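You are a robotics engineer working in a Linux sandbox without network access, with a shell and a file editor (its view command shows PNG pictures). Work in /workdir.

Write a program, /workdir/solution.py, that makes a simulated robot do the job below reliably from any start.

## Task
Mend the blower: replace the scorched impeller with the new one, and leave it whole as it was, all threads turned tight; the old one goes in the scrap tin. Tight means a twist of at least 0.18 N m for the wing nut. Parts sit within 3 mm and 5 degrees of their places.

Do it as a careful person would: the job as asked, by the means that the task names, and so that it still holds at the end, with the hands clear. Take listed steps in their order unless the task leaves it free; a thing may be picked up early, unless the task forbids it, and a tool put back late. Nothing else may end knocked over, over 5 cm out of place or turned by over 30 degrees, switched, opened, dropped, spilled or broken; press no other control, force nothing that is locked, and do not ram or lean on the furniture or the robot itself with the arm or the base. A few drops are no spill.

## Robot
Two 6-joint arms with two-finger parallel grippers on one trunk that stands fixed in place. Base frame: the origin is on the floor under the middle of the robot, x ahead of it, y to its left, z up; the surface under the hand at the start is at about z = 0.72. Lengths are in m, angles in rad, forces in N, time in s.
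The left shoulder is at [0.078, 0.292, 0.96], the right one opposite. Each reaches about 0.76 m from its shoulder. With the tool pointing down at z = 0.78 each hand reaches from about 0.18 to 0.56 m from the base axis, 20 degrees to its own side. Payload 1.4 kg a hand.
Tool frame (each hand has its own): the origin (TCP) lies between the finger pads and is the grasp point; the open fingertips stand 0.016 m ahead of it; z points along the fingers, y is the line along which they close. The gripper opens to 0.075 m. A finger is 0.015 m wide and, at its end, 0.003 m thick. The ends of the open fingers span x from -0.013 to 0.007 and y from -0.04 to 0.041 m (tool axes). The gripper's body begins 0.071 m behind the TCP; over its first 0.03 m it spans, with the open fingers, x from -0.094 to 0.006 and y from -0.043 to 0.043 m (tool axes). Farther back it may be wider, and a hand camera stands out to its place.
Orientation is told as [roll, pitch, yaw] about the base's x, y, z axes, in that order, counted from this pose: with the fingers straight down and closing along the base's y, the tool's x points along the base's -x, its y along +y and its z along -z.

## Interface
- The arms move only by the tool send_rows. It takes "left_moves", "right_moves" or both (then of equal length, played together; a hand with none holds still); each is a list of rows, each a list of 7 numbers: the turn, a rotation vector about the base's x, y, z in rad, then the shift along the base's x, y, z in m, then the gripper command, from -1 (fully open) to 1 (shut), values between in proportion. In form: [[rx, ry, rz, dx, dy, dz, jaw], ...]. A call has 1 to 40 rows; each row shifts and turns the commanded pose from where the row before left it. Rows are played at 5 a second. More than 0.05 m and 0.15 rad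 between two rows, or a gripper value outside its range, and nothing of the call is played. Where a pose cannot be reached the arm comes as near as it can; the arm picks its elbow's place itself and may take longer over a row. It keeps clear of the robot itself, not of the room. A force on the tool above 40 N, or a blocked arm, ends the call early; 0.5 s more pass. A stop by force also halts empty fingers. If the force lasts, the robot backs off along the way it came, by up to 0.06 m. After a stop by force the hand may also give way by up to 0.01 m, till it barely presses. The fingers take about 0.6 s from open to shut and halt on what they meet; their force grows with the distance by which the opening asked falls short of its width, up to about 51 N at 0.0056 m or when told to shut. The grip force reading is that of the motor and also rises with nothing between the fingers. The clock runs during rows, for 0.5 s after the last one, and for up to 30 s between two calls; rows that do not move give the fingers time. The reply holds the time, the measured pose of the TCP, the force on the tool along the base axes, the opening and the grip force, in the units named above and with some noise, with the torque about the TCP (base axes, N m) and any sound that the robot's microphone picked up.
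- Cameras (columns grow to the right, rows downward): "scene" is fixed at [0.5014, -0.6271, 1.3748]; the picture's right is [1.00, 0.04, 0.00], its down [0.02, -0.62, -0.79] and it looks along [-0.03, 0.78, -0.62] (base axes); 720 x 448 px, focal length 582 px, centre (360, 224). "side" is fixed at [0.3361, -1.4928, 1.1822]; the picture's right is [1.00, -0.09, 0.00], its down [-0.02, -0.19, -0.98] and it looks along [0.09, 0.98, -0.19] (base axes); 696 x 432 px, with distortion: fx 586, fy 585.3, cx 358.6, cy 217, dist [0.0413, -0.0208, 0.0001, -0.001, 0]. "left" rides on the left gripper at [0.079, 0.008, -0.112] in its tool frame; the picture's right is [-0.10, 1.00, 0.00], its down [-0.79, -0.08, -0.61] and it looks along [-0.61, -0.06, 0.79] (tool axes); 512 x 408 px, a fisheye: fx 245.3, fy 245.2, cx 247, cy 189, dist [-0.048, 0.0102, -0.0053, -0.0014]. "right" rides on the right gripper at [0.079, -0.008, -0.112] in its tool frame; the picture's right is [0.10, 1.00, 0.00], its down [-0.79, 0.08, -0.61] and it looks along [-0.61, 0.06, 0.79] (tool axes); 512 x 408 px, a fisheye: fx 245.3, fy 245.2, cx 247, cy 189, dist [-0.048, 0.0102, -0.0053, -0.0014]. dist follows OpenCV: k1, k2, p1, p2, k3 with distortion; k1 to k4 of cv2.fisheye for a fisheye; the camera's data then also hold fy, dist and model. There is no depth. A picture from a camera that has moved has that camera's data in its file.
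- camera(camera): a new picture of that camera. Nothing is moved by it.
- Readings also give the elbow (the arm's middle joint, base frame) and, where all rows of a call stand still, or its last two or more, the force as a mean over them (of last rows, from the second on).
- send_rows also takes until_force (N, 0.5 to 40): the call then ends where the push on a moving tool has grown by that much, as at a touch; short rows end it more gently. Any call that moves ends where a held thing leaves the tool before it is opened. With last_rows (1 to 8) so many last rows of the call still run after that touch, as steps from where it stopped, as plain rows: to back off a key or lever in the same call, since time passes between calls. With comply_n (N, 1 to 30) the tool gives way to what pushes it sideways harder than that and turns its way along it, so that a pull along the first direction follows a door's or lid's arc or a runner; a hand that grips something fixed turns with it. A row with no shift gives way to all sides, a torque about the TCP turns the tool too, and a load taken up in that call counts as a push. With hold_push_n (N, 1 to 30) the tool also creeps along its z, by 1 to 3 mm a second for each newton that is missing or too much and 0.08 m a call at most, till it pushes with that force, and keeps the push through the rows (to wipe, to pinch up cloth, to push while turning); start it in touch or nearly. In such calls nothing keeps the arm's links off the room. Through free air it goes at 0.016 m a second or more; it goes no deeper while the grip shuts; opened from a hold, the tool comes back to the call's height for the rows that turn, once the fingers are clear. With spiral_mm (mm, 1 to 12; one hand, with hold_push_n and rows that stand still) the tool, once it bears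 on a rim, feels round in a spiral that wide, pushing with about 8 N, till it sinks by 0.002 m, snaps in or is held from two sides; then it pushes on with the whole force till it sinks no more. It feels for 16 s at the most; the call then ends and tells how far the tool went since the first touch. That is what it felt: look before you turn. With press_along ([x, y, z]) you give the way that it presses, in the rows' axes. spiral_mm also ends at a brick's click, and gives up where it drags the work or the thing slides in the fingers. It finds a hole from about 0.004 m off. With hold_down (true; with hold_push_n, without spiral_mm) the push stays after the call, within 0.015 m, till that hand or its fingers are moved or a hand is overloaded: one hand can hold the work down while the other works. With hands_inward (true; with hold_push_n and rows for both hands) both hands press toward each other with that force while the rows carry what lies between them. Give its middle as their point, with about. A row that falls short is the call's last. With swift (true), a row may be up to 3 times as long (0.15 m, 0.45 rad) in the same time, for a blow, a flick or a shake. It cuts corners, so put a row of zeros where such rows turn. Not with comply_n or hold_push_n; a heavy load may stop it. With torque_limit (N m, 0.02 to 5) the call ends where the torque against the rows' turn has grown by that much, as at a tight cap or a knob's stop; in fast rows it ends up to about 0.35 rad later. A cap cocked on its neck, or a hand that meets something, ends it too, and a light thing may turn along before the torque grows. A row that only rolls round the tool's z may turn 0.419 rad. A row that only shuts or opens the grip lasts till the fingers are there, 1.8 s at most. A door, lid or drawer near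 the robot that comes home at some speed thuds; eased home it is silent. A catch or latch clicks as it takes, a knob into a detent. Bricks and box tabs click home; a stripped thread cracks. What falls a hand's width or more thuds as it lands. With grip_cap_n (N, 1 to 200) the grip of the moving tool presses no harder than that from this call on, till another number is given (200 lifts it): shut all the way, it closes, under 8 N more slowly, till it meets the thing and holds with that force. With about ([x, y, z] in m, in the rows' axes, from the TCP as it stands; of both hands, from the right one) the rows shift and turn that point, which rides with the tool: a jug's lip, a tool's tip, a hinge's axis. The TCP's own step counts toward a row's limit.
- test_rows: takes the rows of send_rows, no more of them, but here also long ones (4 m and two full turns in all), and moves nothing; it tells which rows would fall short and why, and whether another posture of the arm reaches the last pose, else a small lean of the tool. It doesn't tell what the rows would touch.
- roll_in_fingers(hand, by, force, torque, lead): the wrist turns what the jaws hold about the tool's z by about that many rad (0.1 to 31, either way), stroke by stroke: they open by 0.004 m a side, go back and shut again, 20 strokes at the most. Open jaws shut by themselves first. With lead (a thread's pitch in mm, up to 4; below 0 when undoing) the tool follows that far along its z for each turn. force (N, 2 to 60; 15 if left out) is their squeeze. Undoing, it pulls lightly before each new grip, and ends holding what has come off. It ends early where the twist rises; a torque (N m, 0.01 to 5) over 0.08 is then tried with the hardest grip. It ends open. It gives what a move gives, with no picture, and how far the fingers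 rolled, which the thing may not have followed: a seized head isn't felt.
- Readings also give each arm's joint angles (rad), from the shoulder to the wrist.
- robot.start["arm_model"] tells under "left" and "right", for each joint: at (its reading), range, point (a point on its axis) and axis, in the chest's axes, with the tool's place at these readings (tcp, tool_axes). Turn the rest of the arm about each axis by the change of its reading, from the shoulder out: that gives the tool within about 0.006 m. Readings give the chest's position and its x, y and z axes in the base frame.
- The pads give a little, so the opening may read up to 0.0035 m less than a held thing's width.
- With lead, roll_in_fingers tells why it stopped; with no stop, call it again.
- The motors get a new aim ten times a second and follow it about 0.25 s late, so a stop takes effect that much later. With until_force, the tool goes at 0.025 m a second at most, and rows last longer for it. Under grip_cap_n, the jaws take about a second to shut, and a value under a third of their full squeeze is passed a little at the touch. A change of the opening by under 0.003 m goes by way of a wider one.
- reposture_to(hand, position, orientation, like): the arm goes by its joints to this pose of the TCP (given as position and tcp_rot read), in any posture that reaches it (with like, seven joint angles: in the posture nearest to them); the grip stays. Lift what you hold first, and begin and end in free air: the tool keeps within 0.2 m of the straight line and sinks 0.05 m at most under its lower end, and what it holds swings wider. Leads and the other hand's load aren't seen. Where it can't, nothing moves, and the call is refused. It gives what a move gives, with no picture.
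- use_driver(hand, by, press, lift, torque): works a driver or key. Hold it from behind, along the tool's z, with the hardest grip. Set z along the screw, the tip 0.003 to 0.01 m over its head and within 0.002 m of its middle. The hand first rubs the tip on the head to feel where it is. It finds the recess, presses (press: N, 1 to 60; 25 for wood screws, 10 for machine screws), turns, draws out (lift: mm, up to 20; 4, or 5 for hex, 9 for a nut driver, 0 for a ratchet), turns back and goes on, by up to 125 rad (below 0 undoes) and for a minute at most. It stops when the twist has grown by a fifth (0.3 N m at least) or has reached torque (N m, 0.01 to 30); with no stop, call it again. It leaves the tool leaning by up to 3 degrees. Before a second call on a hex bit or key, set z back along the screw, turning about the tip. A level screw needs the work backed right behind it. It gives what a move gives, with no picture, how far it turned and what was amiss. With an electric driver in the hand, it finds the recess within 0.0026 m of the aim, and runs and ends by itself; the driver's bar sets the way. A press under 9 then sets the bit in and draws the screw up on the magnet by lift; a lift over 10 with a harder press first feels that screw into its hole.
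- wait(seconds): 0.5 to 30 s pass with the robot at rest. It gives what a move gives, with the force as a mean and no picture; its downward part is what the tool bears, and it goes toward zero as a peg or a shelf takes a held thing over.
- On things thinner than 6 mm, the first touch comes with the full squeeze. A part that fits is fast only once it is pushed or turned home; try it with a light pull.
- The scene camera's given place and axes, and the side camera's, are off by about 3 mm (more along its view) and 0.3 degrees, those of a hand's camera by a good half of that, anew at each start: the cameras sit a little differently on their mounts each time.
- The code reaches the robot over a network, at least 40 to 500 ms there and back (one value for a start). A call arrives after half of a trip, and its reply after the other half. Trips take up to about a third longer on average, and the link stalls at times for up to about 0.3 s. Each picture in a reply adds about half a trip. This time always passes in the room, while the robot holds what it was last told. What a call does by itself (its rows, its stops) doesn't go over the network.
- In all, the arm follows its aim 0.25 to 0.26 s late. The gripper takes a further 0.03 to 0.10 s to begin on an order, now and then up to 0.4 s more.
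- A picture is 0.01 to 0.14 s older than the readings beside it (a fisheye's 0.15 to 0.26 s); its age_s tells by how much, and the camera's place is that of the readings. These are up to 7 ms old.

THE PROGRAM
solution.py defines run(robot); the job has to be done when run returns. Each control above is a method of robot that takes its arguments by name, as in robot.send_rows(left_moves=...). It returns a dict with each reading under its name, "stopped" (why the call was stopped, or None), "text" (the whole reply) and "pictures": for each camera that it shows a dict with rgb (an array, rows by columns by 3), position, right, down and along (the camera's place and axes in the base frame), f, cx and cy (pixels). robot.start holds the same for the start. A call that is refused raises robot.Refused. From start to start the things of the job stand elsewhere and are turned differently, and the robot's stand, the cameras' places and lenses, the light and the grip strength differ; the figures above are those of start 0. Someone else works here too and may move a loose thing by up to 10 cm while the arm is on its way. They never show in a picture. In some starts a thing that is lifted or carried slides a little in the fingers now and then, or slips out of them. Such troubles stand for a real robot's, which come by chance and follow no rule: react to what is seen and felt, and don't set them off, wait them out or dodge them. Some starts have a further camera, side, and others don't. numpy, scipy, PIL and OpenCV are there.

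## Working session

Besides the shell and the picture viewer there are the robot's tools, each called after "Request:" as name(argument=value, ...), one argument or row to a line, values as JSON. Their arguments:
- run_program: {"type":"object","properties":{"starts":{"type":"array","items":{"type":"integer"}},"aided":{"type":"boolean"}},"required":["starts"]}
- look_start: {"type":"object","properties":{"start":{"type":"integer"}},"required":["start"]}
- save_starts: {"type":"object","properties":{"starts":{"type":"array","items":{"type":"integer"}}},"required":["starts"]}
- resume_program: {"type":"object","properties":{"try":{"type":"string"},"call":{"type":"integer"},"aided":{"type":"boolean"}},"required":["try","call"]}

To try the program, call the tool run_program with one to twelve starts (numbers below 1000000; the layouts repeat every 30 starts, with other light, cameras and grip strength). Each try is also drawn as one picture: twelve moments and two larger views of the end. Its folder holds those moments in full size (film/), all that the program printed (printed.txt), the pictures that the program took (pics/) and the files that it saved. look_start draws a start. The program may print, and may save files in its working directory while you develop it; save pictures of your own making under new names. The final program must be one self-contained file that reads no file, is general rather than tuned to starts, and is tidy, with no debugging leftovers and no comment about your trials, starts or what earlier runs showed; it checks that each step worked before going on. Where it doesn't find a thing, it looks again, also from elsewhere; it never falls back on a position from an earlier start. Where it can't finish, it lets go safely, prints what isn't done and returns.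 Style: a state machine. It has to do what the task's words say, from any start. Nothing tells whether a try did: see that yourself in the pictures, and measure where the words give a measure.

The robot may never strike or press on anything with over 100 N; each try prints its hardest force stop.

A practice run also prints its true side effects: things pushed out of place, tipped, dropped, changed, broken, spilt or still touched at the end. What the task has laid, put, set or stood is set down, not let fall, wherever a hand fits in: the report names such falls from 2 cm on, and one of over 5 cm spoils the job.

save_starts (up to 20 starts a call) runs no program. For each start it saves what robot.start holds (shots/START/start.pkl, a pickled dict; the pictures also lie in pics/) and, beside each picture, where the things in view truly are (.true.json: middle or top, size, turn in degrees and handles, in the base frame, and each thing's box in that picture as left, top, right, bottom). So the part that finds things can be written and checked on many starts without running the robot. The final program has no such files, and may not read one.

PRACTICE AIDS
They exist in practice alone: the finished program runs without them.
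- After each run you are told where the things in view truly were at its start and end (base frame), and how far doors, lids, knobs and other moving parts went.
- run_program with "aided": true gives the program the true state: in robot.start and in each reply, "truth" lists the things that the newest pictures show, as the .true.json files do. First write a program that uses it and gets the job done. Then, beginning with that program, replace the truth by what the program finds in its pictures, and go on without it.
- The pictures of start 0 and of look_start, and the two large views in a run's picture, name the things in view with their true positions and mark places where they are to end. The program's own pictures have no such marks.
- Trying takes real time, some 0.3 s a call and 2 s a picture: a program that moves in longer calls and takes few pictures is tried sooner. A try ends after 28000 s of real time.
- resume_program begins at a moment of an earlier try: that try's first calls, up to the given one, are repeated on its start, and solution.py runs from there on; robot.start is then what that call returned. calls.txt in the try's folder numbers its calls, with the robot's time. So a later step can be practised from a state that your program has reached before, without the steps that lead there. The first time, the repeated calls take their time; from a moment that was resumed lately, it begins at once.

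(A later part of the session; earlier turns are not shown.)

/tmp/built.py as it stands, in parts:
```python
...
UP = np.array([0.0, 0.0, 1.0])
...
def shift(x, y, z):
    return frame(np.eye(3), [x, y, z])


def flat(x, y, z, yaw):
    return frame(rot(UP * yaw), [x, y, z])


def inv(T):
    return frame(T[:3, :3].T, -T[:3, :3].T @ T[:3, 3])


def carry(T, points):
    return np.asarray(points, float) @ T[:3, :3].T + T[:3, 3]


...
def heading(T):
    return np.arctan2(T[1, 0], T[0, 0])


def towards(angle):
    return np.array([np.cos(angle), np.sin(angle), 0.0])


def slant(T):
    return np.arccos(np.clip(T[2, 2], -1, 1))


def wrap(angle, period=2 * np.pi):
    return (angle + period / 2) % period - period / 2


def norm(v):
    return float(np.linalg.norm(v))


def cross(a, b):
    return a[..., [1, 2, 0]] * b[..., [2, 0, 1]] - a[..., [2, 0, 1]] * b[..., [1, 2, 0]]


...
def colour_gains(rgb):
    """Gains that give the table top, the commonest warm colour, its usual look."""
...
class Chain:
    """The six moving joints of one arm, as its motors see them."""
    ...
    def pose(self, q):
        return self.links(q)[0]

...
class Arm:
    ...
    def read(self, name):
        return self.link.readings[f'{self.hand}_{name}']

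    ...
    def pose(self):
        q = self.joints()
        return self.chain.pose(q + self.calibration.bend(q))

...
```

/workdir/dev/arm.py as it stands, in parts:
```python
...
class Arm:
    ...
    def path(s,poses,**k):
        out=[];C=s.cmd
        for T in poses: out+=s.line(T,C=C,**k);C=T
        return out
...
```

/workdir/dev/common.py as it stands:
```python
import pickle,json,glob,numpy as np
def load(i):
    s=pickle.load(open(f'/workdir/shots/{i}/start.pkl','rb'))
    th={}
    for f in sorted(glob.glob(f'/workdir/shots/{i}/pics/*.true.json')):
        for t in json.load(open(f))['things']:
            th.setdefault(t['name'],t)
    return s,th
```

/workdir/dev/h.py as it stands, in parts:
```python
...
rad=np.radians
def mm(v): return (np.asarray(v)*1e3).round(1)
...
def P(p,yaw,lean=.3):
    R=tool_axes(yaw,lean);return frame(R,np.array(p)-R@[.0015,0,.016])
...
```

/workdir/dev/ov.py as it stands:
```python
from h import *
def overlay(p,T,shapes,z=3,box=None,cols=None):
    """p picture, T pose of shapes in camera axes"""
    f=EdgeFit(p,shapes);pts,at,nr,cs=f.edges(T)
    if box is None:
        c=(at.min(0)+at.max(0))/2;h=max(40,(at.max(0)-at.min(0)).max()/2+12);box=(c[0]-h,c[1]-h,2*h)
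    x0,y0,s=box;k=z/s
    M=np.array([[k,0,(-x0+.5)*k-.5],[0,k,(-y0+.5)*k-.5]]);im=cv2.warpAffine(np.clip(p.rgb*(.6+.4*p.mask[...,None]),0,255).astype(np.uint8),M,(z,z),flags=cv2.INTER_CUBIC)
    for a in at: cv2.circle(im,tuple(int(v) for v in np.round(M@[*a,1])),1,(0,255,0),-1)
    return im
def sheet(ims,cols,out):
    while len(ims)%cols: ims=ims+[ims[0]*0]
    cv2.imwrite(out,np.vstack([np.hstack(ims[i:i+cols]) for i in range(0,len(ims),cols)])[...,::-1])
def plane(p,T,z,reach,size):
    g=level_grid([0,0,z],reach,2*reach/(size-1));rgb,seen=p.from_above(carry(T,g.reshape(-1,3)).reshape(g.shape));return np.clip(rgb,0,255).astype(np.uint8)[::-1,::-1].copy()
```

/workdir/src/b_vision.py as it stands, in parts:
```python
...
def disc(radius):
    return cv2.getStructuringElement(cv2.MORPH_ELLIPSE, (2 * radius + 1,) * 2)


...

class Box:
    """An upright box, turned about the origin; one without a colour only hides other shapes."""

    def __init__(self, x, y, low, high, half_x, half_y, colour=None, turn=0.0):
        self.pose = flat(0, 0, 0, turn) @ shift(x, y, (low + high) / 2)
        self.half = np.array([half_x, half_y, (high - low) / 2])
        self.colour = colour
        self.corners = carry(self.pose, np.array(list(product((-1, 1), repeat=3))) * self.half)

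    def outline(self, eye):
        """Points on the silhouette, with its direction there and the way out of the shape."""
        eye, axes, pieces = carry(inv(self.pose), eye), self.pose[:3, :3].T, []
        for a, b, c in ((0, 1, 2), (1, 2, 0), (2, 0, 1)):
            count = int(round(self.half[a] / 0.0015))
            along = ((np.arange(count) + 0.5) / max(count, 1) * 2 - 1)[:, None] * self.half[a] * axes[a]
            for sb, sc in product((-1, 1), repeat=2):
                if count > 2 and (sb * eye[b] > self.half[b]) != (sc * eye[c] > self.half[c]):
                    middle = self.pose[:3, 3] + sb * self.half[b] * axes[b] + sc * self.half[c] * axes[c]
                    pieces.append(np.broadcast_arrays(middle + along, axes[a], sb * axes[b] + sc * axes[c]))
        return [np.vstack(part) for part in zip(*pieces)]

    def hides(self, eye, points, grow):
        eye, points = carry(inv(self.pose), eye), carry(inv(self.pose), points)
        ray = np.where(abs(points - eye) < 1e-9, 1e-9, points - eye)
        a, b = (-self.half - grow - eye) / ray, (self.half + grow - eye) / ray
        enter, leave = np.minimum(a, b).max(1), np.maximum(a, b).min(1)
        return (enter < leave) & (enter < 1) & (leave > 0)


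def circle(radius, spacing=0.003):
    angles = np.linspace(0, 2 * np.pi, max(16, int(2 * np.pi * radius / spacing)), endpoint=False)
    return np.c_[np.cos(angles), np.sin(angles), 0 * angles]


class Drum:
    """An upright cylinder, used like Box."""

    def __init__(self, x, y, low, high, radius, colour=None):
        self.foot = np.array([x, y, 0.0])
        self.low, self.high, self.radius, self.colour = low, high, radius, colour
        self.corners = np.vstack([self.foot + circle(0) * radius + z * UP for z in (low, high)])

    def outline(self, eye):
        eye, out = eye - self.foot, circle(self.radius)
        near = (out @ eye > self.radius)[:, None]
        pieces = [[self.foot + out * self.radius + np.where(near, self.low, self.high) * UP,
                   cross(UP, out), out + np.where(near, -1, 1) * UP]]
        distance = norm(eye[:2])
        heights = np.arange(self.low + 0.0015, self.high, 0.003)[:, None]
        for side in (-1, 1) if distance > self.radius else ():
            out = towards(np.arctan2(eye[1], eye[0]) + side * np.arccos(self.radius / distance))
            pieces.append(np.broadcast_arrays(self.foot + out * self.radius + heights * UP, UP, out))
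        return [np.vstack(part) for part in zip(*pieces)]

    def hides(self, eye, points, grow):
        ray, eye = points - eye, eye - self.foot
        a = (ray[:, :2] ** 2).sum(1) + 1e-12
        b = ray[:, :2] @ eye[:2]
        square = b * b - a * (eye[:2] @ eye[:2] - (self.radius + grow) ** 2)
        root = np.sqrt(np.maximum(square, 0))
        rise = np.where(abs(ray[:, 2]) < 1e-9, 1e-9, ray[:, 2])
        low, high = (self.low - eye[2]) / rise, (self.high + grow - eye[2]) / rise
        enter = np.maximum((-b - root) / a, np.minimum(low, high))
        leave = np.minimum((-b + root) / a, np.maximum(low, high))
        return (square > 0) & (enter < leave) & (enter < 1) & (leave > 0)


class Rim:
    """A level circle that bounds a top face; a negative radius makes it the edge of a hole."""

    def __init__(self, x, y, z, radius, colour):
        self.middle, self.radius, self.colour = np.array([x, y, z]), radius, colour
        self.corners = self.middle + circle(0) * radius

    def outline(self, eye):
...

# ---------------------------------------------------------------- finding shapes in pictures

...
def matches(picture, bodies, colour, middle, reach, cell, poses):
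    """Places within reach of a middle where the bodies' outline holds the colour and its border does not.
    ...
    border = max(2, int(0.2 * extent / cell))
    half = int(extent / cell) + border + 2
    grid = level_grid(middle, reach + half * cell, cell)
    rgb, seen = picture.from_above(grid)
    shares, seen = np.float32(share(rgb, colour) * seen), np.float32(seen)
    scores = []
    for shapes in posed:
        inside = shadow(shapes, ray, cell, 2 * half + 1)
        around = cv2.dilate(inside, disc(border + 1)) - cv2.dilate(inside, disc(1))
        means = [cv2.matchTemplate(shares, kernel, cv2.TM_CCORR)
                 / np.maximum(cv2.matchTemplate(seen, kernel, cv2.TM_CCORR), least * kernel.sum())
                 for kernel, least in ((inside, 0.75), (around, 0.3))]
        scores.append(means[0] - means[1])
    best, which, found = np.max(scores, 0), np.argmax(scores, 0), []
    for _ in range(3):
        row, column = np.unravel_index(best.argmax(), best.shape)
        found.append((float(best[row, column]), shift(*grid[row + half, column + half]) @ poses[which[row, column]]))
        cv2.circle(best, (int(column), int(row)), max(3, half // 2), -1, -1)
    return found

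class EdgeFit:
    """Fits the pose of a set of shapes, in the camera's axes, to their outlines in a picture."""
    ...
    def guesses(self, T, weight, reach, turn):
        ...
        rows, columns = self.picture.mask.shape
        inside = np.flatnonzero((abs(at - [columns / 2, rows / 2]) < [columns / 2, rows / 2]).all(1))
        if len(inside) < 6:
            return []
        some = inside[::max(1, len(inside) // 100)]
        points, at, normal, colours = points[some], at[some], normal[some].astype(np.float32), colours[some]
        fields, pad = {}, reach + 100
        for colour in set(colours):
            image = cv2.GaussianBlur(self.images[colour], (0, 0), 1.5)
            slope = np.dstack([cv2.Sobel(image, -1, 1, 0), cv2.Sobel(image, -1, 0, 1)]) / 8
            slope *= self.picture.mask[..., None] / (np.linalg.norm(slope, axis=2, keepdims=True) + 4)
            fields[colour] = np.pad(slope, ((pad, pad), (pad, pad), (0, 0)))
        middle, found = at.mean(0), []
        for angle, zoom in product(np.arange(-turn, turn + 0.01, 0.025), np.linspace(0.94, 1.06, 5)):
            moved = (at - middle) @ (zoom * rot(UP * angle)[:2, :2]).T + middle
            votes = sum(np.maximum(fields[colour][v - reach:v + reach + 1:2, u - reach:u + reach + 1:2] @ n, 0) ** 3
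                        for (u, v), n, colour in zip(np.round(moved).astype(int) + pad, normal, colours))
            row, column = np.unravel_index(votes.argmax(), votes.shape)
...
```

View /tmp/a.png

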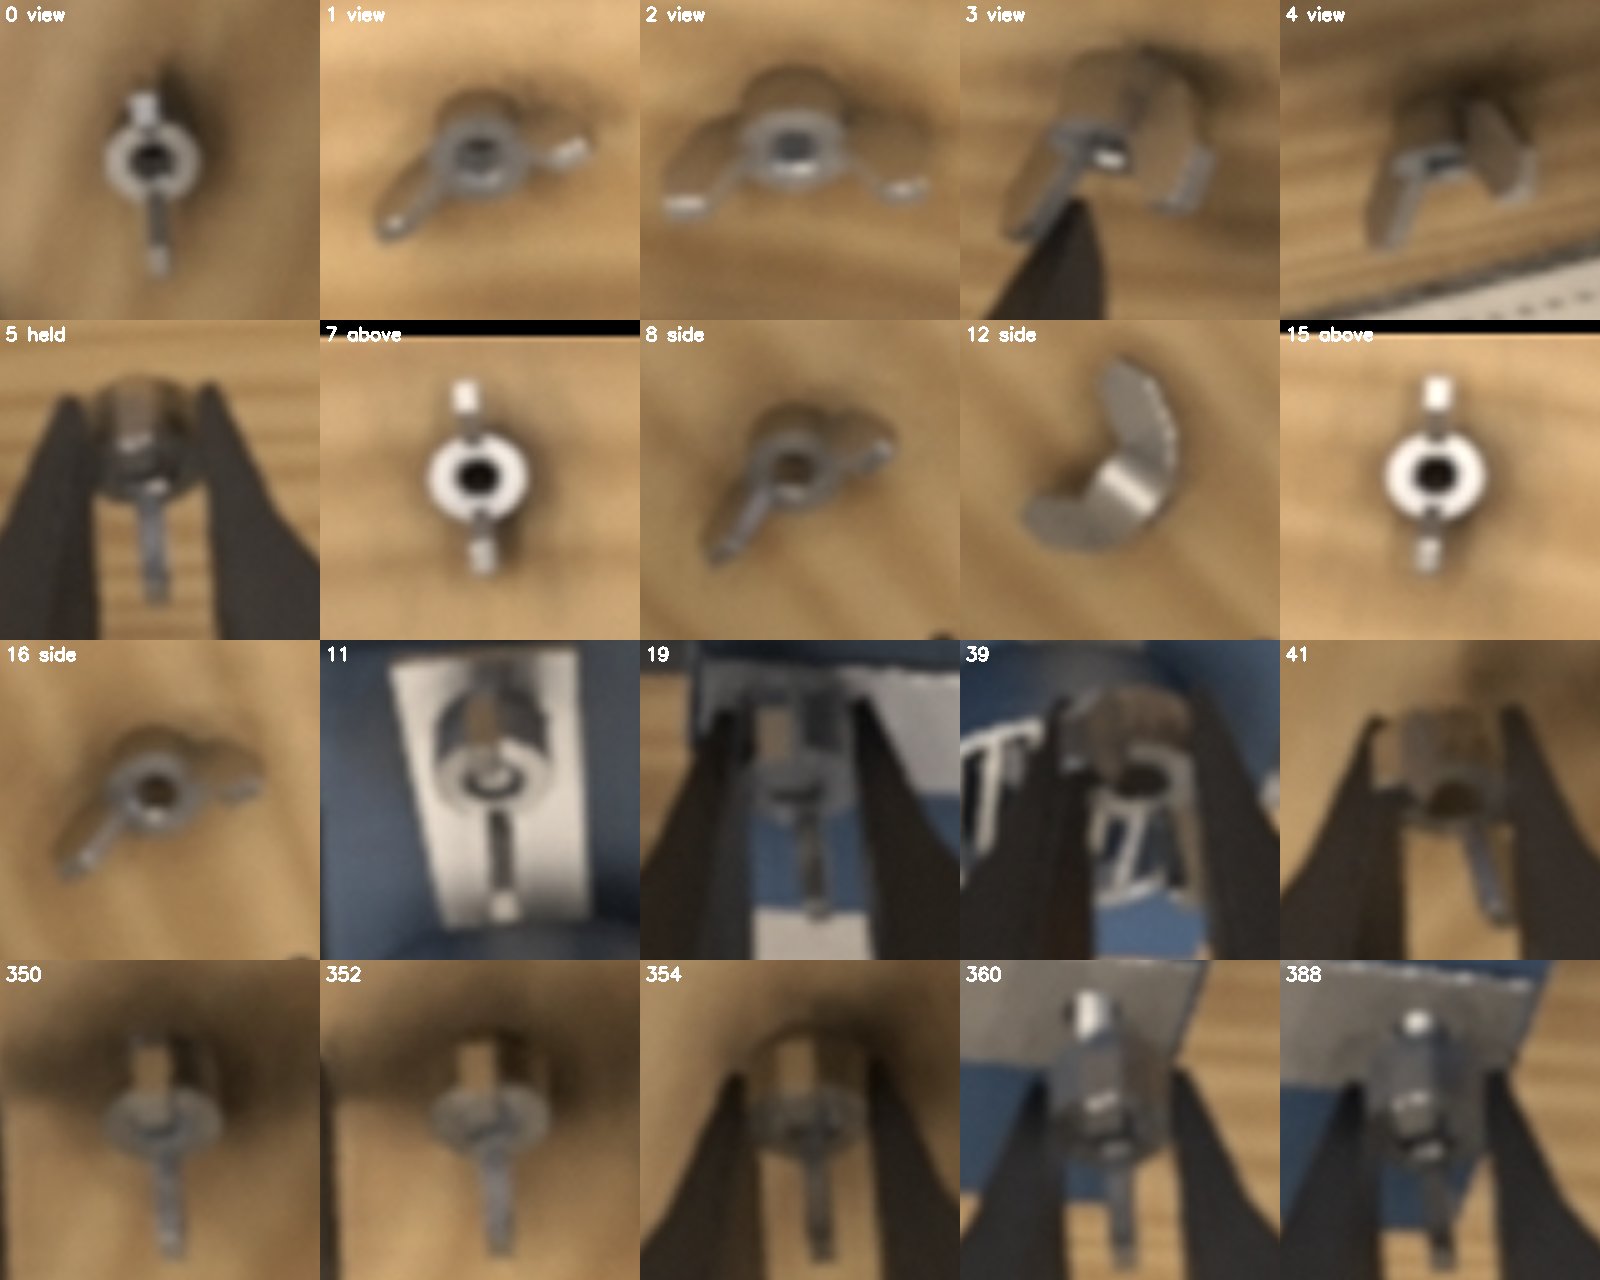

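```bash
cd /workdir; python3 - <<'E'
import re
s=open('src/b_vision.py').read()
old=s[s.index('class Box:'):s.index('def circle(')]
new='''class Box:
    """An upright box about the z axis; a shape without a colour only hides others."""

    def __init__(self, low, high, half_x, half_y, colour=None):
        self.middle, self.half = UP * (low + high) / 2, np.array([half_x, half_y, (high - low) / 2])
        self.colour = colour
        self.corners = self.middle + np.array(list(product((-1, 1), repeat=3))) * self.half

    def outline(self, eye):
        """Points on the silhouette, with its direction there and the way out of the shape."""
        eye, axes, pieces = eye - self.middle, np.eye(3), [np.zeros((3, 0, 3))]
        for a, b, c in ((0, 1, 2), (1, 2, 0), (2, 0, 1)):
            count = int(round(self.half[a] / 0.0015))
            along = ((np.arange(count) + 0.5) / max(count, 1) * 2 - 1)[:, None] * self.half[a] * axes[a]
            for sb, sc in product((-1, 1), repeat=2):
                if count > 2 and (sb * eye[b] > self.half[b]) != (sc * eye[c] > self.half[c]):
                    out = sb * axes[b] + sc * axes[c]
                    pieces.append(np.broadcast_arrays(self.middle + out * self.half + along, axes[a], out))
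        return [np.vstack(part) for part in zip(*pieces)]

    def hides(self, eye, points, grow):
        ray, eye = np.where(abs(points - eye) < 1e-9, 1e-9, points - eye), eye - self.middle
        a, b = (-self.half - grow - eye) / ray, (self.half + grow - eye) / ray
        enter, leave = np.minimum(a, b).max(1), np.maximum(a, b).min(1)
        return (enter < leave) & (enter < 1) & (leave > 0)


'''
s=s.replace(old,new)
old=s[s.index('class Drum:'):s.index('# ---------------------------------------------------------------- finding shapes')]
new='''class Drum:
    """An upright cylinder, used like Box."""

    def __init__(self, low, high, radius, colour=None):
        self.low, self.high, self.radius, self.colour = low, high, radius, colour
        self.corners = np.vstack([circle(0) * radius + z * UP for z in (low, high)])

    def outline(self, eye):
        out = circle(self.radius)
        near = (out @ eye > self.radius)[:, None]
        pieces = [[out * self.radius + np.where(near, self.low, self.high) * UP,
                   cross(UP, out), out + np.where(near, -1, 1) * UP]]
        distance = norm(eye[:2])
        heights = np.arange(self.low + 0.0015, self.high, 0.003)[:, None]
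        for side in (-1, 1) if distance > self.radius else ():
            out = towards(np.arctan2(eye[1], eye[0]) + side * np.arccos(self.radius / distance))
            pieces.append(np.broadcast_arrays(out * self.radius + heights * UP, UP, out))
        return [np.vstack(part) for part in zip(*pieces)]

    def hides(self, eye, points, grow):
        ray = points - eye
        a = (ray[:, :2] ** 2).sum(1) + 1e-12
        b = ray[:, :2] @ eye[:2]
        square = b * b - a * (eye[:2] @ eye[:2] - (self.radius + grow) ** 2)
        root = np.sqrt(np.maximum(square, 0))
        rise = np.where(abs(ray[:, 2]) < 1e-9, 1e-9, ray[:, 2])
        low, high = (self.low - eye[2]) / rise, (self.high + grow - eye[2]) / rise
        enter = np.maximum((-b - root) / a, np.minimum(low, high))
        leave = np.minimum((-b + root) / a, np.maximum(low, high))
        return (square > 0) & (enter < leave) & (enter < 1) & (leave > 0)


class Rim:
    """A level circle that bounds a top face; a negative radius makes it the edge of a hole."""

    def __init__(self, z, radius, colour):
        self.z, self.radius, self.colour = z, radius, colour
        self.corners = circle(0) * radius + z * UP

    def outline(self, eye):
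        out = circle(abs(self.radius))
        return out * self.radius + self.z * UP, cross(UP, out), out

    def hides(self, eye, points, grow):
        return np.zeros(len(points), bool)


class Placed:
    """A shape moved to a pose; a mute one only hides others."""

    def __init__(self, pose, shape, mute=False):
        self.pose, self.back, self.shape = pose, inv(pose), shape
        self.colour, self.corners = None if mute else shape.colour, carry(pose, shape.corners)

    def outline(self, eye):
        points, along, out = self.shape.outline(carry(self.back, eye))
        return carry(self.pose, points), along @ self.back[:3, :3], out @ self.back[:3, :3]

    def hides(self, eye, points, grow):
        return self.shape.hides(carry(self.back, eye), carry(self.back, points), grow)


def around(count, radius, *shapes):
    """Copies of the shapes at even angles about the z axis, the first on the x axis."""
    return [Placed(flat(0, 0, 0, 2 * np.pi * k / count) @ shift(radius, 0, 0), shape)
            for k in range(count) for shape in shapes]


'''
s=s.replace(old,new)
s=s.replace("around = cv2.dilate(inside, disc(border + 1))","outside = cv2.dilate(inside, disc(border + 1))").replace("(around, 0.3)","(outside, 0.3)")
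open('src/b_vision.py','w').write(s)
E
cat > src/d_things.py <<'E'


# ---------------------------------------------------------------- the things of the job

TABLE = 0.72
STUD, STUD_TOP, FREE_NUT, PITCH = 0.072, 0.084, 0.082, 0.001

Grip = namedtuple('Grip', 'turn height ledge width opening force')
Grip.__doc__ = """The hand's yaw and the fingertips' height on a part, the height of a face that they can feel
for (or None), the part's width there, the opening to come with and the squeeze."""


class Thing:
    """What a thing looks like: shapes to fit, and bodies that show in its colour from afar."""

    def __init__(self, name, shapes, colour, period, bodies=None):
        self.name, self.shapes, self.colour, self.period = name, shapes, colour, period
        self.bodies = bodies or [shape.corners for shape in shapes if shape.colour]
        self.corners = np.vstack([shape.corners for shape in shapes])
        self.half = abs(self.corners).max(0)
        self.pose = None


class Part(Thing):
    """A thing that is handled.

    Its pose counts from the blower while it is 'fitted', from the camera while it is 'held',
    and from the base while it is 'loose'.
    """

    def __init__(self, name, shapes, colour, period, home, grip, bodies=None):
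        super().__init__(name, shapes, colour, period, bodies)
        self.home, self.grip = home, grip
        self.state, self.pose, self.spot = 'fitted', home, None


def make_blower():
    base, block = Box(0, 0.008, 0.105, 0.062, 'dark'), Box(0.007, 0.0435, 0.0852, 0.0453, 'blue')
    outlet = Placed(shift(0, -0.017, 0), Box(0.04, 0.068, 0.03, 0.013))
    shapes = [base, block, Drum(0.04, 0.069, 0.041), Rim(0.07, 0.0422, 'light'), Rim(0.07, -0.036, 'light'),
              *around(2, 0, Placed(flat(0, 0.07, 0, np.pi / 2), outlet)),
              *around(2, STUD, Drum(0.04, 0.069, 0.007), Rim(0.07, 0.0078, 'light'), Drum(0.07, STUD_TOP, 0.002))]
    return Thing('blower', shapes, 'blue or black', np.pi, [base.corners, Box(0, 0.074, 0.085, 0.044).corners])


def make_tin():
    return Thing('scrap tin', [Box(0, 0.035, 0.075, 0.06, 'orange')], 'red', np.pi)


def make_nut(side):
    shapes = [Drum(0, 0.009, 0.007), Box(0.004, 0.018, 0.017, 0.002)]
    tops = [Rim(0.009, 0.007, None).corners]
    for x, edge in product((-1, 1), ([(0.006, 0.009), (0.012, 0.018)], [(0.012, 0.018), (0.016, 0.018)])):
        tops.append(np.array([[x * r, y, z] for r, z in edge for y in (-0.0015, 0.0015)]))
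    return Part('wing nut', shapes, 'grey', np.pi, shift(side * STUD, 0, 0.076),
                Grip(0, 0.0022, 0, 0.013, 0.034, 30), tops)


def make_guard():
    strap, top = Box(0, 0.002, 0.084, 0.011, 'any'), Rim(0.021, 0.029, 'grey')
    shapes = [strap, Drum(0, 0.021, 0.029, 'any'), top, *around(2, STUD, Rim(0.002, -0.003, 'any'))]
    bodies = [top.corners] + [end.corners for end in around(2, 0.057, Box(0, 0.002, 0.027, 0.011))]
    return Part('finger guard', shapes, 'grey', np.pi, shift(0, 0, 0.074),
                Grip(np.pi / 2, 0.0045, 0.002, 0.0577, 0.075, 35), bodies)


def make_cover():
    shapes = [Box(0.0005, 0.0035, 0.0855, 0.0442, 'blue'), Drum(0.004, 0.018, 0.026),
              *around(2, STUD, Rim(0.004, -0.003, 'any'))]
    return Part('fan cover', shapes, 'blue', np.pi, shift(0, 0, 0.07),
                Grip(np.pi / 2, 0.006, 0.004, 0.0514, 0.072, 40))


def make_impeller(name, colour, edge):
    shapes = [Drum(0, 0.003, 0.032, edge), Drum(0.003, 0.039, 0.0075, edge), Rim(0.039, 0.0075, 'light'),
              *around(8, 0.0195, Box(0.003, 0.018, 0.012, 0.0012, edge), Box(0.0175, 0.0185, 0.01, 0.0012, 'light'))]
    return Part(name, shapes, colour, np.pi / 4, shift(0, 0, 0.047), Grip(0, 0.027, None, 0.0142, 0.04, 50))


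def search(picture, thing, middle, reach):
    """Where the thing may stand within reach of a middle, level with it: (score, pose), the best first."""
    size, found = max(thing.half[:2]), []
    turns = [flat(0, 0, 0, yaw) for yaw in np.arange(0, thing.period - 0.01, np.pi / 12)]
    for _, rough in matches(picture, thing.bodies, thing.colour, middle, reach, size / 16, turns):
        turns = [flat(0, 0, 0, heading(rough) + yaw) for yaw in np.linspace(-0.24, 0.24, 9)]
        found.append(matches(picture, thing.bodies, thing.colour, rough[:3, 3], size / 2, size / 36, turns)[0])
    return sorted(found, key=lambda match: -match[0])


def doubt(tilt, yaw, place, height):
    return np.diag(np.array([tilt, tilt, yaw, place, place, height]) ** 2)
E
cd dev; python3 - <<'E'
s=open('h.py').read()
a=s.index('BODY0=');b=s.index('def P(')
open('h.py','w').write(s[:a]+s[b:])
E
cat > t5.py <<'E'
from ov import *
R={r['n']:r for r in pickle.load(open('/tmp/rep1.pkl','rb'))}
TH={'finger guard':make_guard(),'blue fan cover':make_cover(),'impeller':make_impeller('n','orange','orange'),'scorched impeller':make_impeller('o','brown','any'),'scrap tin':make_tin()}
def tpose(t):
    if 'top' in t: return flat(*t['top'][:2],.72,rad(t['yaw']))
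    return flat(*t['centre'][:2],t['foot_top_z'][0],rad(t['yaw']))
ims=[]
for n,name in[(91,'finger guard'),(104,'finger guard'),(111,'finger guard'),(295,'finger guard'),(297,'finger guard'),(305,'finger guard'),(132,'blue fan cover'),(139,'blue fan cover'),(241,'blue fan cover'),(251,'blue fan cover'),(199,'impeller'),(201,'impeller'),(203,'impeller'),(209,'impeller'),(213,'impeller'),(236,'impeller'),(165,'scorched impeller'),(149,'scorched impeller'),(173,'scrap tin'),(185,'scrap tin')]:
    r=R[n];p=r['p'];t=[t for t in r['truth'] if t['name']==name][0];T=tpose(t);th=TH[name];t0=time.time()
    f=search(p,th,T[:3,3]+[.03,-.04,0],.12);t1=time.time();sc,X=f[0]
    def d(X): return f'{mm(X[:3,3]-T[:3,3])} yaw {np.degrees(wrap(heading(X)-heading(T),th.period)):.1f} tilt {np.degrees(slant(X)):.1f}'
    fit=EdgeFit(p,th.shapes).fit(inv(p.pose)@X,doubt(.05,.1,.005,.004),reach=12,turn=.05)
    print(n,name,[round(s,2) for s,_ in f],d(X),'| fit',int(fit.good),fit.seen,d(p.pose@fit.pose),t.get('tilt'),f'{t1-t0:.2f} {time.time()-t1:.2f}')
    ims.append(overlay(p,fit.pose,th.shapes,380))
sheet(ims,5,'/tmp/a.png')
th=make_nut(1)
for tag,p,t,tool,w in pickle.load(open('/tmp/nuts.pkl','rb')):
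    T=tpose(t);f=search(p,th,T[:3,3]+[.01,-.01,0],.04);print(tag,[round(s,2) for s,_ in f],d(f[0][1]),t['tilt'])
E
python3 t5.py
```

```text
Traceback (most recent call last):
  File "/workdir/dev/t5.py", line 12, in <module>
    fit=EdgeFit(p,th.shapes).fit(inv(p.pose)@X,doubt(.05,.1,.005,.004),reach=12,turn=.05)
  File "/tmp/built.py", line 458, in fit
    tries = [self.refine(T, expected, weight) for T in self.guesses(expected, weight, reach, turn)]
                                                       ~~~~~~~~~~~~^^^^^^^^^^^^^^^^^^^^^^^^^^^^^^^
  File "/tmp/built.py", line 438, in guesses
    votes = sum(np.maximum(fields[colour][v - reach:v + reach + 1:2, u - reach:u + reach + 1:2] @ n, 0) ** 3
  File "/tmp/built.py", line 438, in <genexpr>
    votes = sum(np.maximum(fields[colour][v - reach:v + reach + 1:2, u - reach:u + reach + 1:2] @ n, 0) ** 3
                           ~~~~~~~~~~~~~~~~~~~~~~~~~~~~~~~~~~~~~~~~~~~~~~~~~~~~~~~~~~~~~~~~~~~~~^~~
ValueError: matmul: Input operand 1 has a mismatch in its core dimension 0, with gufunc signature (n?,k),(k,m?)->(n?,m?) (size 2 is different from 6)
```

View /tmp/a.png

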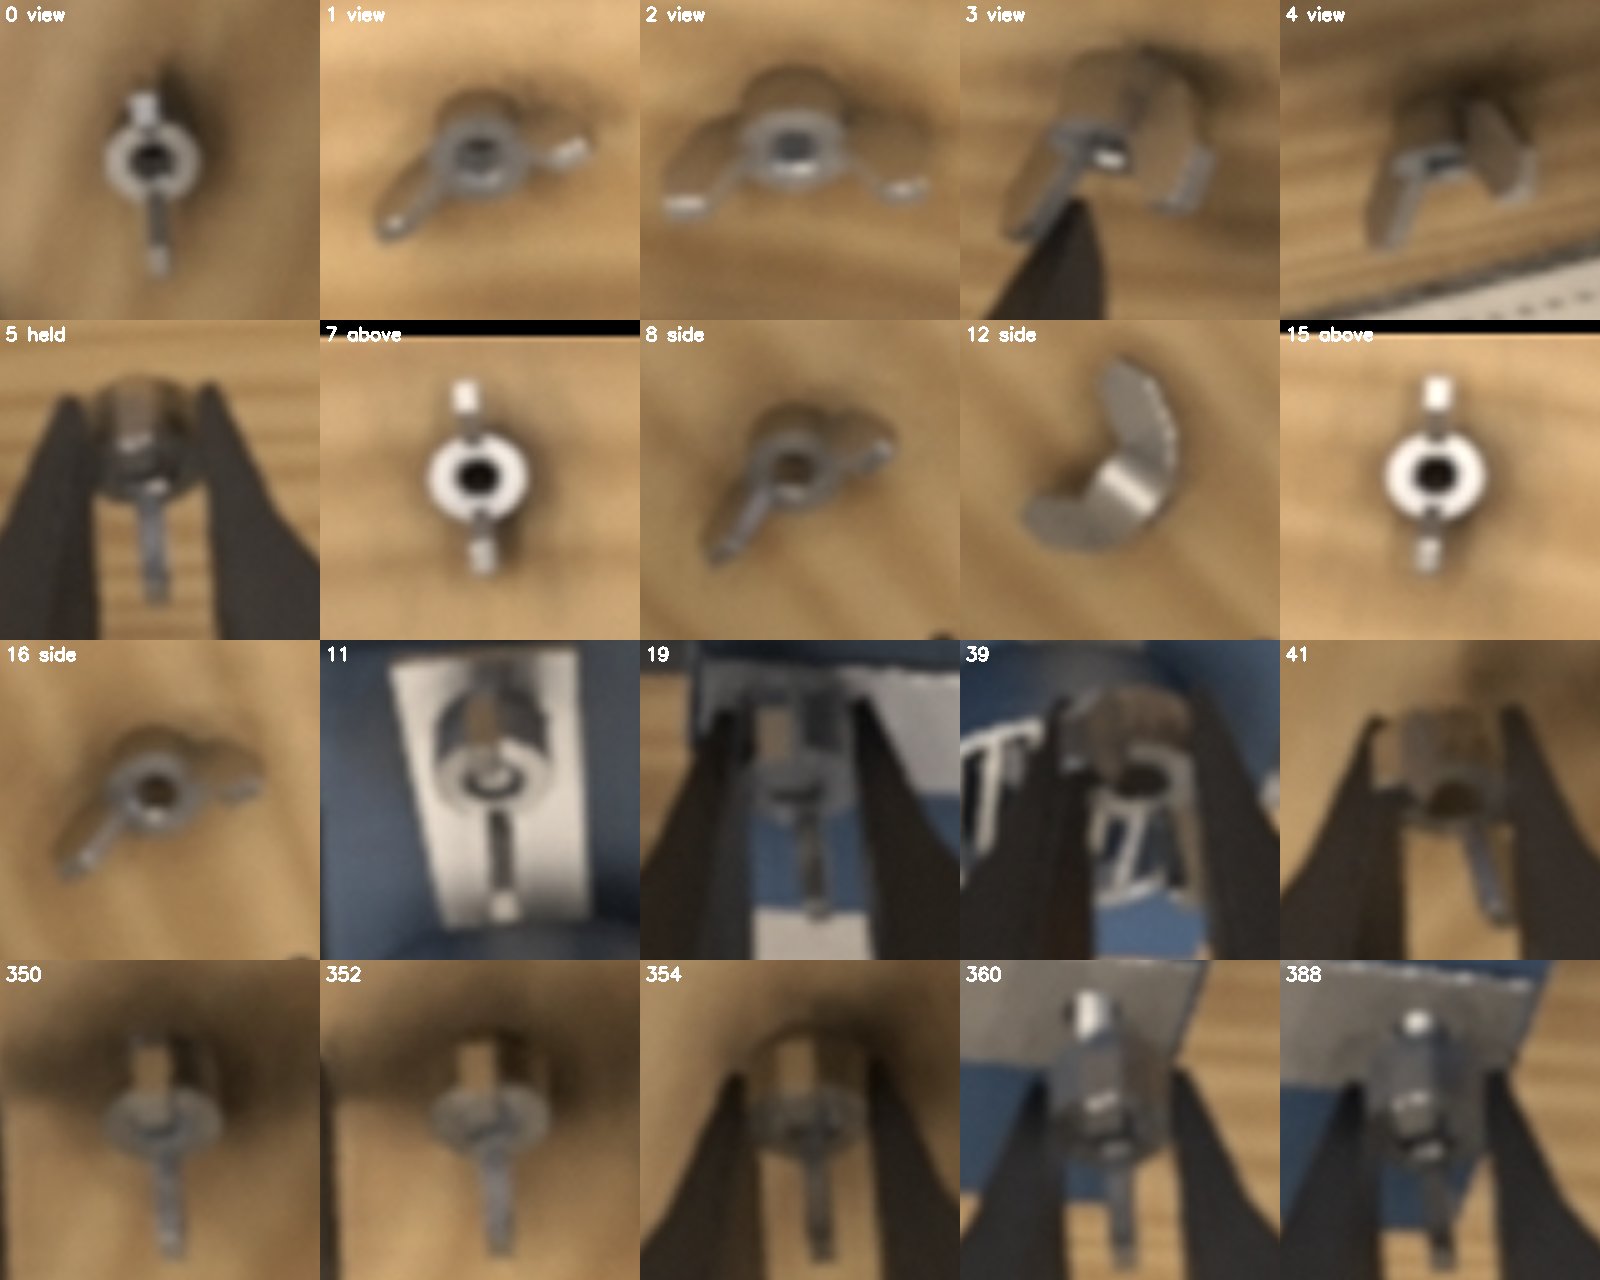

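```bash
cd /workdir; python3 - <<'E'
s=open('src/b_vision.py').read()
s=s.replace("""            image = cv2.GaussianBlur(self.images[colour], (0, 0), 1.5)
""","""            image = cv2.GaussianBlur(np.atleast_3d(self.images[colour]).mean(2), (0, 0), 1.5)
""")
s=s.replace("""            votes = sum(np.maximum(fields[colour][v - reach:v + reach + 1:2, u - reach:u + reach + 1:2] @ n, 0) ** 3
                        for (u, v), n, colour in zip(np.round(moved).astype(int) + pad, normal, colours))
""","""            votes = 0
            for (u, v), n, colour in zip(np.round(moved).astype(int) + pad, normal, colours):
                rise = fields[colour][v - reach:v + reach + 1:2, u - reach:u + reach + 1:2] @ n
                votes = votes + (abs(rise) if colour == 'any' else np.maximum(rise, 0)) ** 3
""")
open('src/b_vision.py','w').write(s)
E
cd dev; python3 t5.py
```

```text
91 finger guard [0.79, 0.39, 0.36] [-1.5  2.   0. ] yaw 0.1 tilt 0.0 | fit 130 197 [-0.8  0.4  0.2] yaw -0.2 tilt 0.7 0 0.09 0.09
104 finger guard [0.65, 0.55, 0.43] [59.2 69.1  0. ] yaw 32.3 tilt 0.0 | fit 21 132 [60.1 65.8  0.5] yaw 34.1 tilt 1.6 1 0.10 0.09
111 finger guard [0.6, 0.54, 0.39] [-1.5 -6.2  0. ] yaw -2.6 tilt 0.0 | fit 92 187 [-0.2 -3.7  0.4] yaw -1.6 tilt 1.4 0 0.09 0.09
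295 finger guard [0.82, 0.62, 0.54] [ 3.2 -0.9  0. ] yaw 0.9 tilt 0.0 | fit 116 197 [ 1.1 -0.1  1.5] yaw 0.6 tilt 1.2 0 0.09 0.09
297 finger guard [0.75, 0.45, 0.38] [ 3.8 -3.2  0. ] yaw 0.9 tilt 0.0 | fit 102 185 [ 1.7 -1.   0.9] yaw 0.5 tilt 1.1 0 0.10 0.08
305 finger guard [0.55, 0.53, 0.38] [102.3  51.    0. ] yaw -36.8 tilt 0.0 | fit 29 132 [102.5  45.6  -9.7] yaw -40.7 tilt 3.8 1 0.10 0.07
132 blue fan cover [0.75, 0.47, 0.45] [0.3 0.4 0. ] yaw -1.1 tilt 0.0 | fit 113 167 [-0.1  0.6  0.1] yaw -0.3 tilt 0.6 1 0.12 0.08
139 blue fan cover [0.88, 0.42, 0.4] [ 3.3 -2.6  0. ] yaw -0.9 tilt 0.0 | fit 160 163 [ 1.6 -2.7  1.2] yaw -0.7 tilt 0.5 0 0.12 0.01
241 blue fan cover [0.86, 0.45, 0.42] [ 3.3 -2.6  0. ] yaw -0.9 tilt 0.0 | fit 186 188 [ 3.2 -1.5  1.1] yaw -0.6 tilt 0.5 0 0.12 0.01
251 blue fan cover [0.73, 0.48, 0.47] [0.9 0.4 0. ] yaw -2.6 tilt 0.0 | fit 110 165 [0.4 0.4 0.6] yaw -0.7 tilt 0.5 0 0.13 0.09
199 impeller [0.96, 0.76, 0.59] [1.8 1.1 0. ] yaw 1.0 tilt 0.0 | fit 119 148 [ 1.7  1.2 -0.9] yaw -0.1 tilt 1.8 0 0.12 0.03
201 impeller [0.7, 0.47, 0.41] [1.8 1.3 0. ] yaw -2.4 tilt 0.0 | fit 115 146 [ 0.8  1.8 -0.3] yaw 0.0 tilt 2.1 0 0.12 0.03
203 impeller [0.91, 0.73, 0.65] [ 2.9 -1.8  0. ] yaw -2.4 tilt 0.0 | fit 105 150 [ 2.5 -2.1  0.5] yaw 0.4 tilt 0.7 0 0.13 0.13
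209 impeller [0.82, 0.44, 0.43] [0. 0. 0.] yaw 1.0 tilt 0.0 | fit 81 115 [-1.3  0.2  1.7] yaw 0.4 tilt 0.4 1 0.13 0.13
213 impeller [0.81, 0.48, 0.4] [1.1 0.  0. ] yaw -3.6 tilt 0.0 | fit 67 115 [0.1 1.2 2.3] yaw 0.3 tilt 0.6 1 0.13 0.13
236 impeller [0.71, 0.42, 0.41] [ 3.1 -0.9  0. ] yaw -3.6 tilt 0.0 | fit 106 146 [ 1.9 -0.3 -1.6] yaw -0.3 tilt 0.1 0 0.12 0.13
165 scorched impeller [0.85, 0.5, 0.41] [1.1 2.  0. ] yaw -1.1 tilt 0.0 | fit 69 121 [ 0.   2.3 -0.8] yaw 0.7 tilt 2.9 1 0.13 0.13
149 scorched impeller [0.75, 0.45, 0.38] [-0.  -0.9  0. ] yaw 2.3 tilt 0.0 | fit 103 158 [1.5 2.2 3.9] yaw 0.6 tilt 3.7 0 0.11 0.13
173 scrap tin [0.41, 0.4, 0.35] [-11.1  -6.1   0. ] yaw 21.8 tilt 0.0 | fit 19 155 [-7.8 -1.4 -2.8] yaw 11.8 tilt 5.1 None 0.20 0.06
185 scrap tin [0.68, 0.36, 0.36] [4.  4.8 0. ] yaw -0.1 tilt 0.0 | fit 139 180 [ 0.3  1.5 -5.8] yaw -0.8 tilt 1.9 None 0.17 0.07
view [0.8, 0.69, 0.27] [-0.6 -0.9  0. ] yaw -1.6 tilt 0.0 0
view [0.87, 0.56, 0.34] [0.3 0.2 0. ] yaw -1.6 tilt 0.0 0
view [0.8, 0.61, 0.17] [ 0.3 -0.9  0. ] yaw -1.6 tilt 0.0 0
view [0.69, 0.58, 0.11] [ 5.3 -0.2  0. ] yaw 15.1 tilt 0.0 11
view [0.75, 0.37, 0.31] [ 4.  -0.9  0. ] yaw 18.1 tilt 0.0 0
held [0.56, 0.51, 0.5] [-0.2 -2.8  0. ] yaw 1.2 tilt 0.0 1
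dropped [0.82, 0.49, 0.33] [ 0.4 -0.9  0. ] yaw 0.0 tilt 0.0 0
above [0.62, 0.58, 0.5] [ 0.3 -0.3  0. ] yaw 0.0 tilt 0.0 0
side [0.79, 0.36, 0.36] [ 0.9 -0.9  0. ] yaw 0.0 tilt 0.0 0
held [0.62, 0.53, 0.51] [ 0.6 -3.7  0. ] yaw 0.2 tilt 0.0 0
dropped [0.49, 0.46, 0.34] [-0.7 -7.9  0. ] yaw 10.0 tilt 0.0 122
above [0.52, 0.52, 0.44] [ -1.7 -10.    0. ] yaw 18.1 tilt 0.0 122
side [0.59, 0.58, 0.53] [-2.3 -9.3  0. ] yaw 40.0 tilt 0.0 122
held [0.68, 0.54, 0.48] [ 2.  -0.3  0. ] yaw 0.1 tilt 0.0 1
dropped [0.83, 0.56, 0.56] [ 2.  -1.4  0. ] yaw -1.1 tilt 0.0 0
above [0.63, 0.53, 0.51] [ 0.8 -0.4  0. ] yaw -1.1 tilt 0.0 0
side [0.78, 0.35, 0.26] [ 0.9 -0.3  0. ] yaw 0.1 tilt 0.0 0
held [0.68, 0.53, 0.48] [ 1.6 -1.5  0. ] yaw -1.8 tilt 0.0 1
dropped [0.83, 0.45, 0.38] [ 0.9 -2.   0. ] yaw 0.4 tilt 0.0 0
above [0.64, 0.56, 0.49] [ 0.3 -1.   0. ] yaw 0.4 tilt 0.0 0
side [0.79, 0.4, 0.39] [ 0.3 -1.4  0. ] yaw 0.4 tilt 0.0 0
held [0.82, 0.32, 0.23] [ 1.4 -2.   0. ] yaw 0.4 tilt 0.0 0
dropped [0.77, 0.35, 0.31] [ 0.9 -1.5  0. ] yaw 0.4 tilt 0.0 0
above [0.64, 0.5, 0.49] [ 0.3 -1.   0. ] yaw 0.4 tilt 0.0 0
side [0.78, 0.39, 0.36] [ 0.8 -1.5  0. ] yaw 0.4 tilt 0.0 0
held [0.78, 0.39, 0.39] [ 0.9 -0.9  0. ] yaw 0.4 tilt 0.0 0
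dropped [0.82, 0.41, 0.4] [ 0.9 -1.9  0. ] yaw 0.4 tilt 0.0 0
above [0.64, 0.5, 0.46] [ 0.8 -1.6  0. ] yaw 0.4 tilt 0.0 0
side [0.82, 0.36, 0.33] [ 0.8 -1.4  0. ] yaw 0.4 tilt 0.0 0
11 [0.57, 0.43, 0.42] [-17.7  29.4   0. ] yaw 48.6 tilt 0.0 0
19 [0.52, 0.48, 0.37] [10.4 13.1  0. ] yaw 7.0 tilt 0.0 0
39 [0.76, 0.6, 0.54] [-13.7 -13.2   0. ] yaw -47.7 tilt 0.0 1
41 [0.4, 0.16, 0.12] [0.8 1.3 0. ] yaw -10.0 tilt 0.0 0
350 [0.89, 0.3, 0.02] [ 2.  -0.3  0. ] yaw -5.0 tilt 0.0 0
352 [0.89, 0.31, 0.03] [2.  0.3 0. ] yaw -1.6 tilt 0.0 0
354 [0.7, 0.68, 0.14] [ 1.9 -0.4  0. ] yaw 3.1 tilt 0.0 0
360 [0.6, 0.51, 0.5] [3.  3.2 0. ] yaw -4.3 tilt 0.0 1
388 [0.6, 0.55, 0.5] [-14.2 -10.5   0. ] yaw 23.7 tilt 0.0 0
```

```bash
cd /workdir; python3 - <<'E'
import pickle,glob,collections,re
c=collections.Counter();keys=set()
for f in glob.glob('runs/*/log.pkl'):
    try: L=pickle.load(open(f,'rb'))
    except Exception as e: continue
    for x in L:
        if not(isinstance(x,tuple) and len(x)==3 and isinstance(x[2],dict)): continue
        n,a,r=x;keys|=set(r)
        t=[l for l in r.get('text','').split('\n') if l.strip() and not l.startswith(('left_','right_','chest','time','left joints','right joints'))]
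        if n!='camera' and (t or r.get('stopped')): c[(re.sub(r'[\d.]+','#',str(r.get('stopped'))),re.sub(r'[\d.]+','#',' | '.join(t))[:260])]+=1
print(keys)
for k,v in c.items(): print(v,k)
E
cat runs/015_start8/solution.py 2>/dev/null | head -60; ls runs/015_start8 | head -20; python3 -c "
import sys;sys.path.insert(0,'dev')
from h import *
from common import load
for i in (0,8):
  s,_=load(i)
  for h in('left','right'):
    c=Chain(s,h);print(h,c.points[0],c.axes[0],c.axes[5],c.zero,c.limits)
print(np.array([colour_gains(np.float32(load(i)[0]['pictures']['left']['rgb'])) for i in range(30)]).T.round(2))
"
```

```text
{'right_position', 'right_mean force', 'left_moment', 'left_elbow', 'right_tcp_rot', 'left_joint angles', 'left_width', 'right_moment', 'chest axes', 'left_tcp_rot', 'right_elbow', 'chest position', 'right_contact_force', 'right_width', 'truth', 'text', 'heard', 'left_grip_force', 'left hand out of reach, approached as far as the arm can', "right joints allow a turn about the tool's z of", 'stopped', 'left_position', 'left_contact_force', 'right_joint angles', 'taken', 'left_mean force', 'time_s', "left joints allow a turn about the tool's z of", 'right_grip_force'}
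2 ('None', 'heard: thud')
2 ('None', "left hand out of reach, approached as far as the arm can: row # (row #: the arm would meet the robot's body; short by # m and # rad)")
1 ('None', 'heard: snap')
1 ('None', 'heard: pop')
import sys; sys.path.insert(0,'/workdir/dev')
from h import *
def run(robot):
    sys.stdout=open('out.txt','w',1)
    link,(a,r)=restore('/workdir/runs/014_start8/ck_guard_on.pkl',robot);c=a.calibration
    def PB(p,yaw,lean=.3): return P(carry(c.blower,p),yaw,lean)
    def pic(): a.look();print('pic',link.n)
    ALL=BODY0+COVER0+TOP0
    def near(p): return min(tr(link,'wing nut'),key=lambda t:norm(np.array(t['centre'])-p))
    def TN(p):
        t=near(p);print('   T nut',mm(carry(inv(B0),t['centre'])),t['yaw'],t['tilt'],t['foot_top_z'],'body',tr(link,'blower body')[0]['yaw']);return t
    try:
        by=heading(c.blower);B0=flat(.339,.0573,.72,rad(-52))
        for sx,spot,yaw in((-.072,[.45,.272,.72],-25),(.072,[.462,.219,.72],10)):
            g=rad(yaw);S=carry(B0,[sx,0,.085])
            a.go(P(np.add(spot,[0,0,.14]),g),.04);see(a,ALL);a.go(P(np.add(spot,[0,0,.04]),g));see(a,ALL)
            a.go(P(np.add(spot,[0,0,.003]),g),step=.012);show(a,'at');pic()
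            a.go(P(np.add(spot,[0,0,-.002]),g),learn=False);show(a,'at');pic()
            a.follow([0.],grip_cap_n=30);show(a,'grip');pic();TN(spot)
            a.go(P(np.add(spot,[0,0,.14]),g));pic()
            f=bearing(S);y0,y1=f+np.pi/2+.05,f-np.pi/2-.05
            a.go(PB([sx,0,.12],y0));see(a,ALL);TN(S)
            a.go(PB([sx,0,.092],y0),step=.012);see(a,ALL);TN(S)
            checkpoint(f'nut{sx>0}_over',link,(a,r))
            for off in([3,0],[0,3],[2,0],[0,-2],[0,0]) if sx<0 else([0,0],):
                t=near(S);d=(carry(B0,np.r_[sx*1e3+off[0],off[1],0]/1e3)-t['centre'])*[1,1,0]
                G=shift(*d)@a.pose();G[2,3]=PB([sx,0,.092],y0)[2,3]
                print('== offset',off,mm(d))
                a.go(shift(0,0,-.006)@G,step=.004,learn=False);show(a,'near');pic();TN(S)
                a.go(shift(0,0,-.014)@G,step=.004,learn=False);show(a,'down');pic();TN(S);print(mm(carry(inv(c.blower)@a.pose(),[.0015,0,.016])))
                if off==[0,0]: break
                a.go(G,step=.01,learn=False);see(a,ALL);TN(S)
            checkpoint(f'nut{sx>0}_down',link,(a,r))
            def arc(u,v,z):
                n=max(1,int(abs(v-u)/.33+.5));s=np.cumsum([.5]+[1]*(n-1)+[.5,.15]);return [PB([sx,0,z],u+(v-u)*x) for x in s/s[-1]]
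            z=.080
            a.follow(arc(y0,y1,z),swift=True);show(a,'first');pic();TN(S);p0=a.pose()[2,3]
            a.follow([PB([sx,0,z+.005],y1),PB([sx,0,z+.01],y1),PB([sx,0,z+.01],y1)]);print('rise',mm(a.pose()[2,3]-p0));pic();TN(S)
            z=.0825
            for k in range(10):
                a.follow([PB([sx,0,z],y1)]*2+[.046]+arc(y1,y0,z)+[0.],swift=True,grip_cap_n=20);show(a,'regrip')
                z-=.0005;a.follow(arc(y0,y1,z),swift=True);show(a,'stroke');see(a,ALL);TN(S)
            checkpoint(f'nut{sx>0}_near',link,(a,r))
            for k in range(3):
                a.follow([PB([sx,0,z],y1)]*2+[.046]+arc(y1,y0,z)+[0.],swift=True,grip_cap_n=45);show(a,'regrip');z-=.0005
                y=y0;hard=False
                while y>y1:
                    y-=.15 if not hard else .04;a.follow([PB([sx,0,z],y)]);m=a.read('moment')[2];show(a,f'y {np.degrees(y):.1f}');
                    if abs(m)>.09: hard=True;pic();TN(S)
                    if abs(m)>(.35 if sx<0 else 1.2) or (hard and tr(link,'blower body')[0]['yaw']!=-52):break
                else: continue
                break
            a.follow([a.pose(),.046]);a.go(PB([sx,0,.13],y));see(a,ALL);TN(S)
    finally: pickle.dump(link.log,open('log.pkl','wb'))
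calls.txt
ck_nutFalse_down.pkl
ck_nutFalse_near.pkl
ck_nutFalse_over.pkl
ck_nutTrue_down.pkl
ck_nutTrue_near.pkl
ck_nutTrue_over.pkl
film
film.png
log.pkl
out.txt
pics
printed.txt
solution.py
left [0.0599 0.3001 0.9191] [ 0.  0. -1.] [-0.0006  0.003   1.    ] [0.4192 0.07   1.582  1.4879 1.5683 0.4157] [[-2.5831 -1.5359  0.0349 -1.5359  0.0349 -2.0595]
 [ 3.0194  2.0595  3.0543  1.5359  3.1067  2.0595]]
right [ 0.0597 -0.2999  0.9191] [0. 0. 1.] [ 0.0049 -0.004  -1.    ] [0.565  0.3095 1.56   1.2703 1.5769 0.5608] [[-2.5831 -1.5359  0.0349 -1.5359  0.0349 -2.0595]
 [ 3.0194  2.0595  3.0543  1.5359  3.1067  2.0595]]
left [0.0601 0.2999 0.9191] [ 0.  0. -1.] [-0.0029 -0.0039  1.    ] [0.2927 0.3805 1.4622 1.2971 1.5753 0.2882] [[-2.5831 -1.5359  0.0349 -1.5359  0.0349 -2.0595]
 [ 3.0194  2.0595  3.0543  1.5359  3.1067  2.0595]]
right [ 0.0599 -0.3001  0.9191] [0. 0. 1.] [ 0.0042  0.0004 -1.    ] [0.77   0.295  1.5794 1.2638 1.5734 0.7671] [[-2.5831 -1.5359  0.0349 -1.5359  0.0349 -2.0595]
 [ 3.0194  2.0595  3.0543  1.5359  3.1067  2.0595]]
[[0.9  1.22 1.17 1.09 1.16 1.09 0.95 1.23 1.01 1.43 1.23 1.14 1.14 1.2  1.1  1.04 1.12 0.95 1.05 1.25 1.17 1.25 1.41 1.17 0.97 1.27 1.02 1.23 1.32 1.27]
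 [0.89 1.18 1.21 1.04 1.18 1.03 1.04 1.18 1.   1.39 1.06 1.12 1.15 1.15 1.06 1.05 1.08 0.93 0.96 1.15 1.09 1.21 1.36 1.13 0.93 1.3  0.99 1.27 1.26 1.35]
 [0.88 1.17 1.24 0.99 1.22 1.01 1.09 1.13 0.96 1.36 0.97 1.14 1.14 1.17 0.97 1.03 1.02 0.88 0.84 1.08 1.05 1.19 1.31 1.09 0.85 1.31 1.01 1.38 1.15 1.38]]
```

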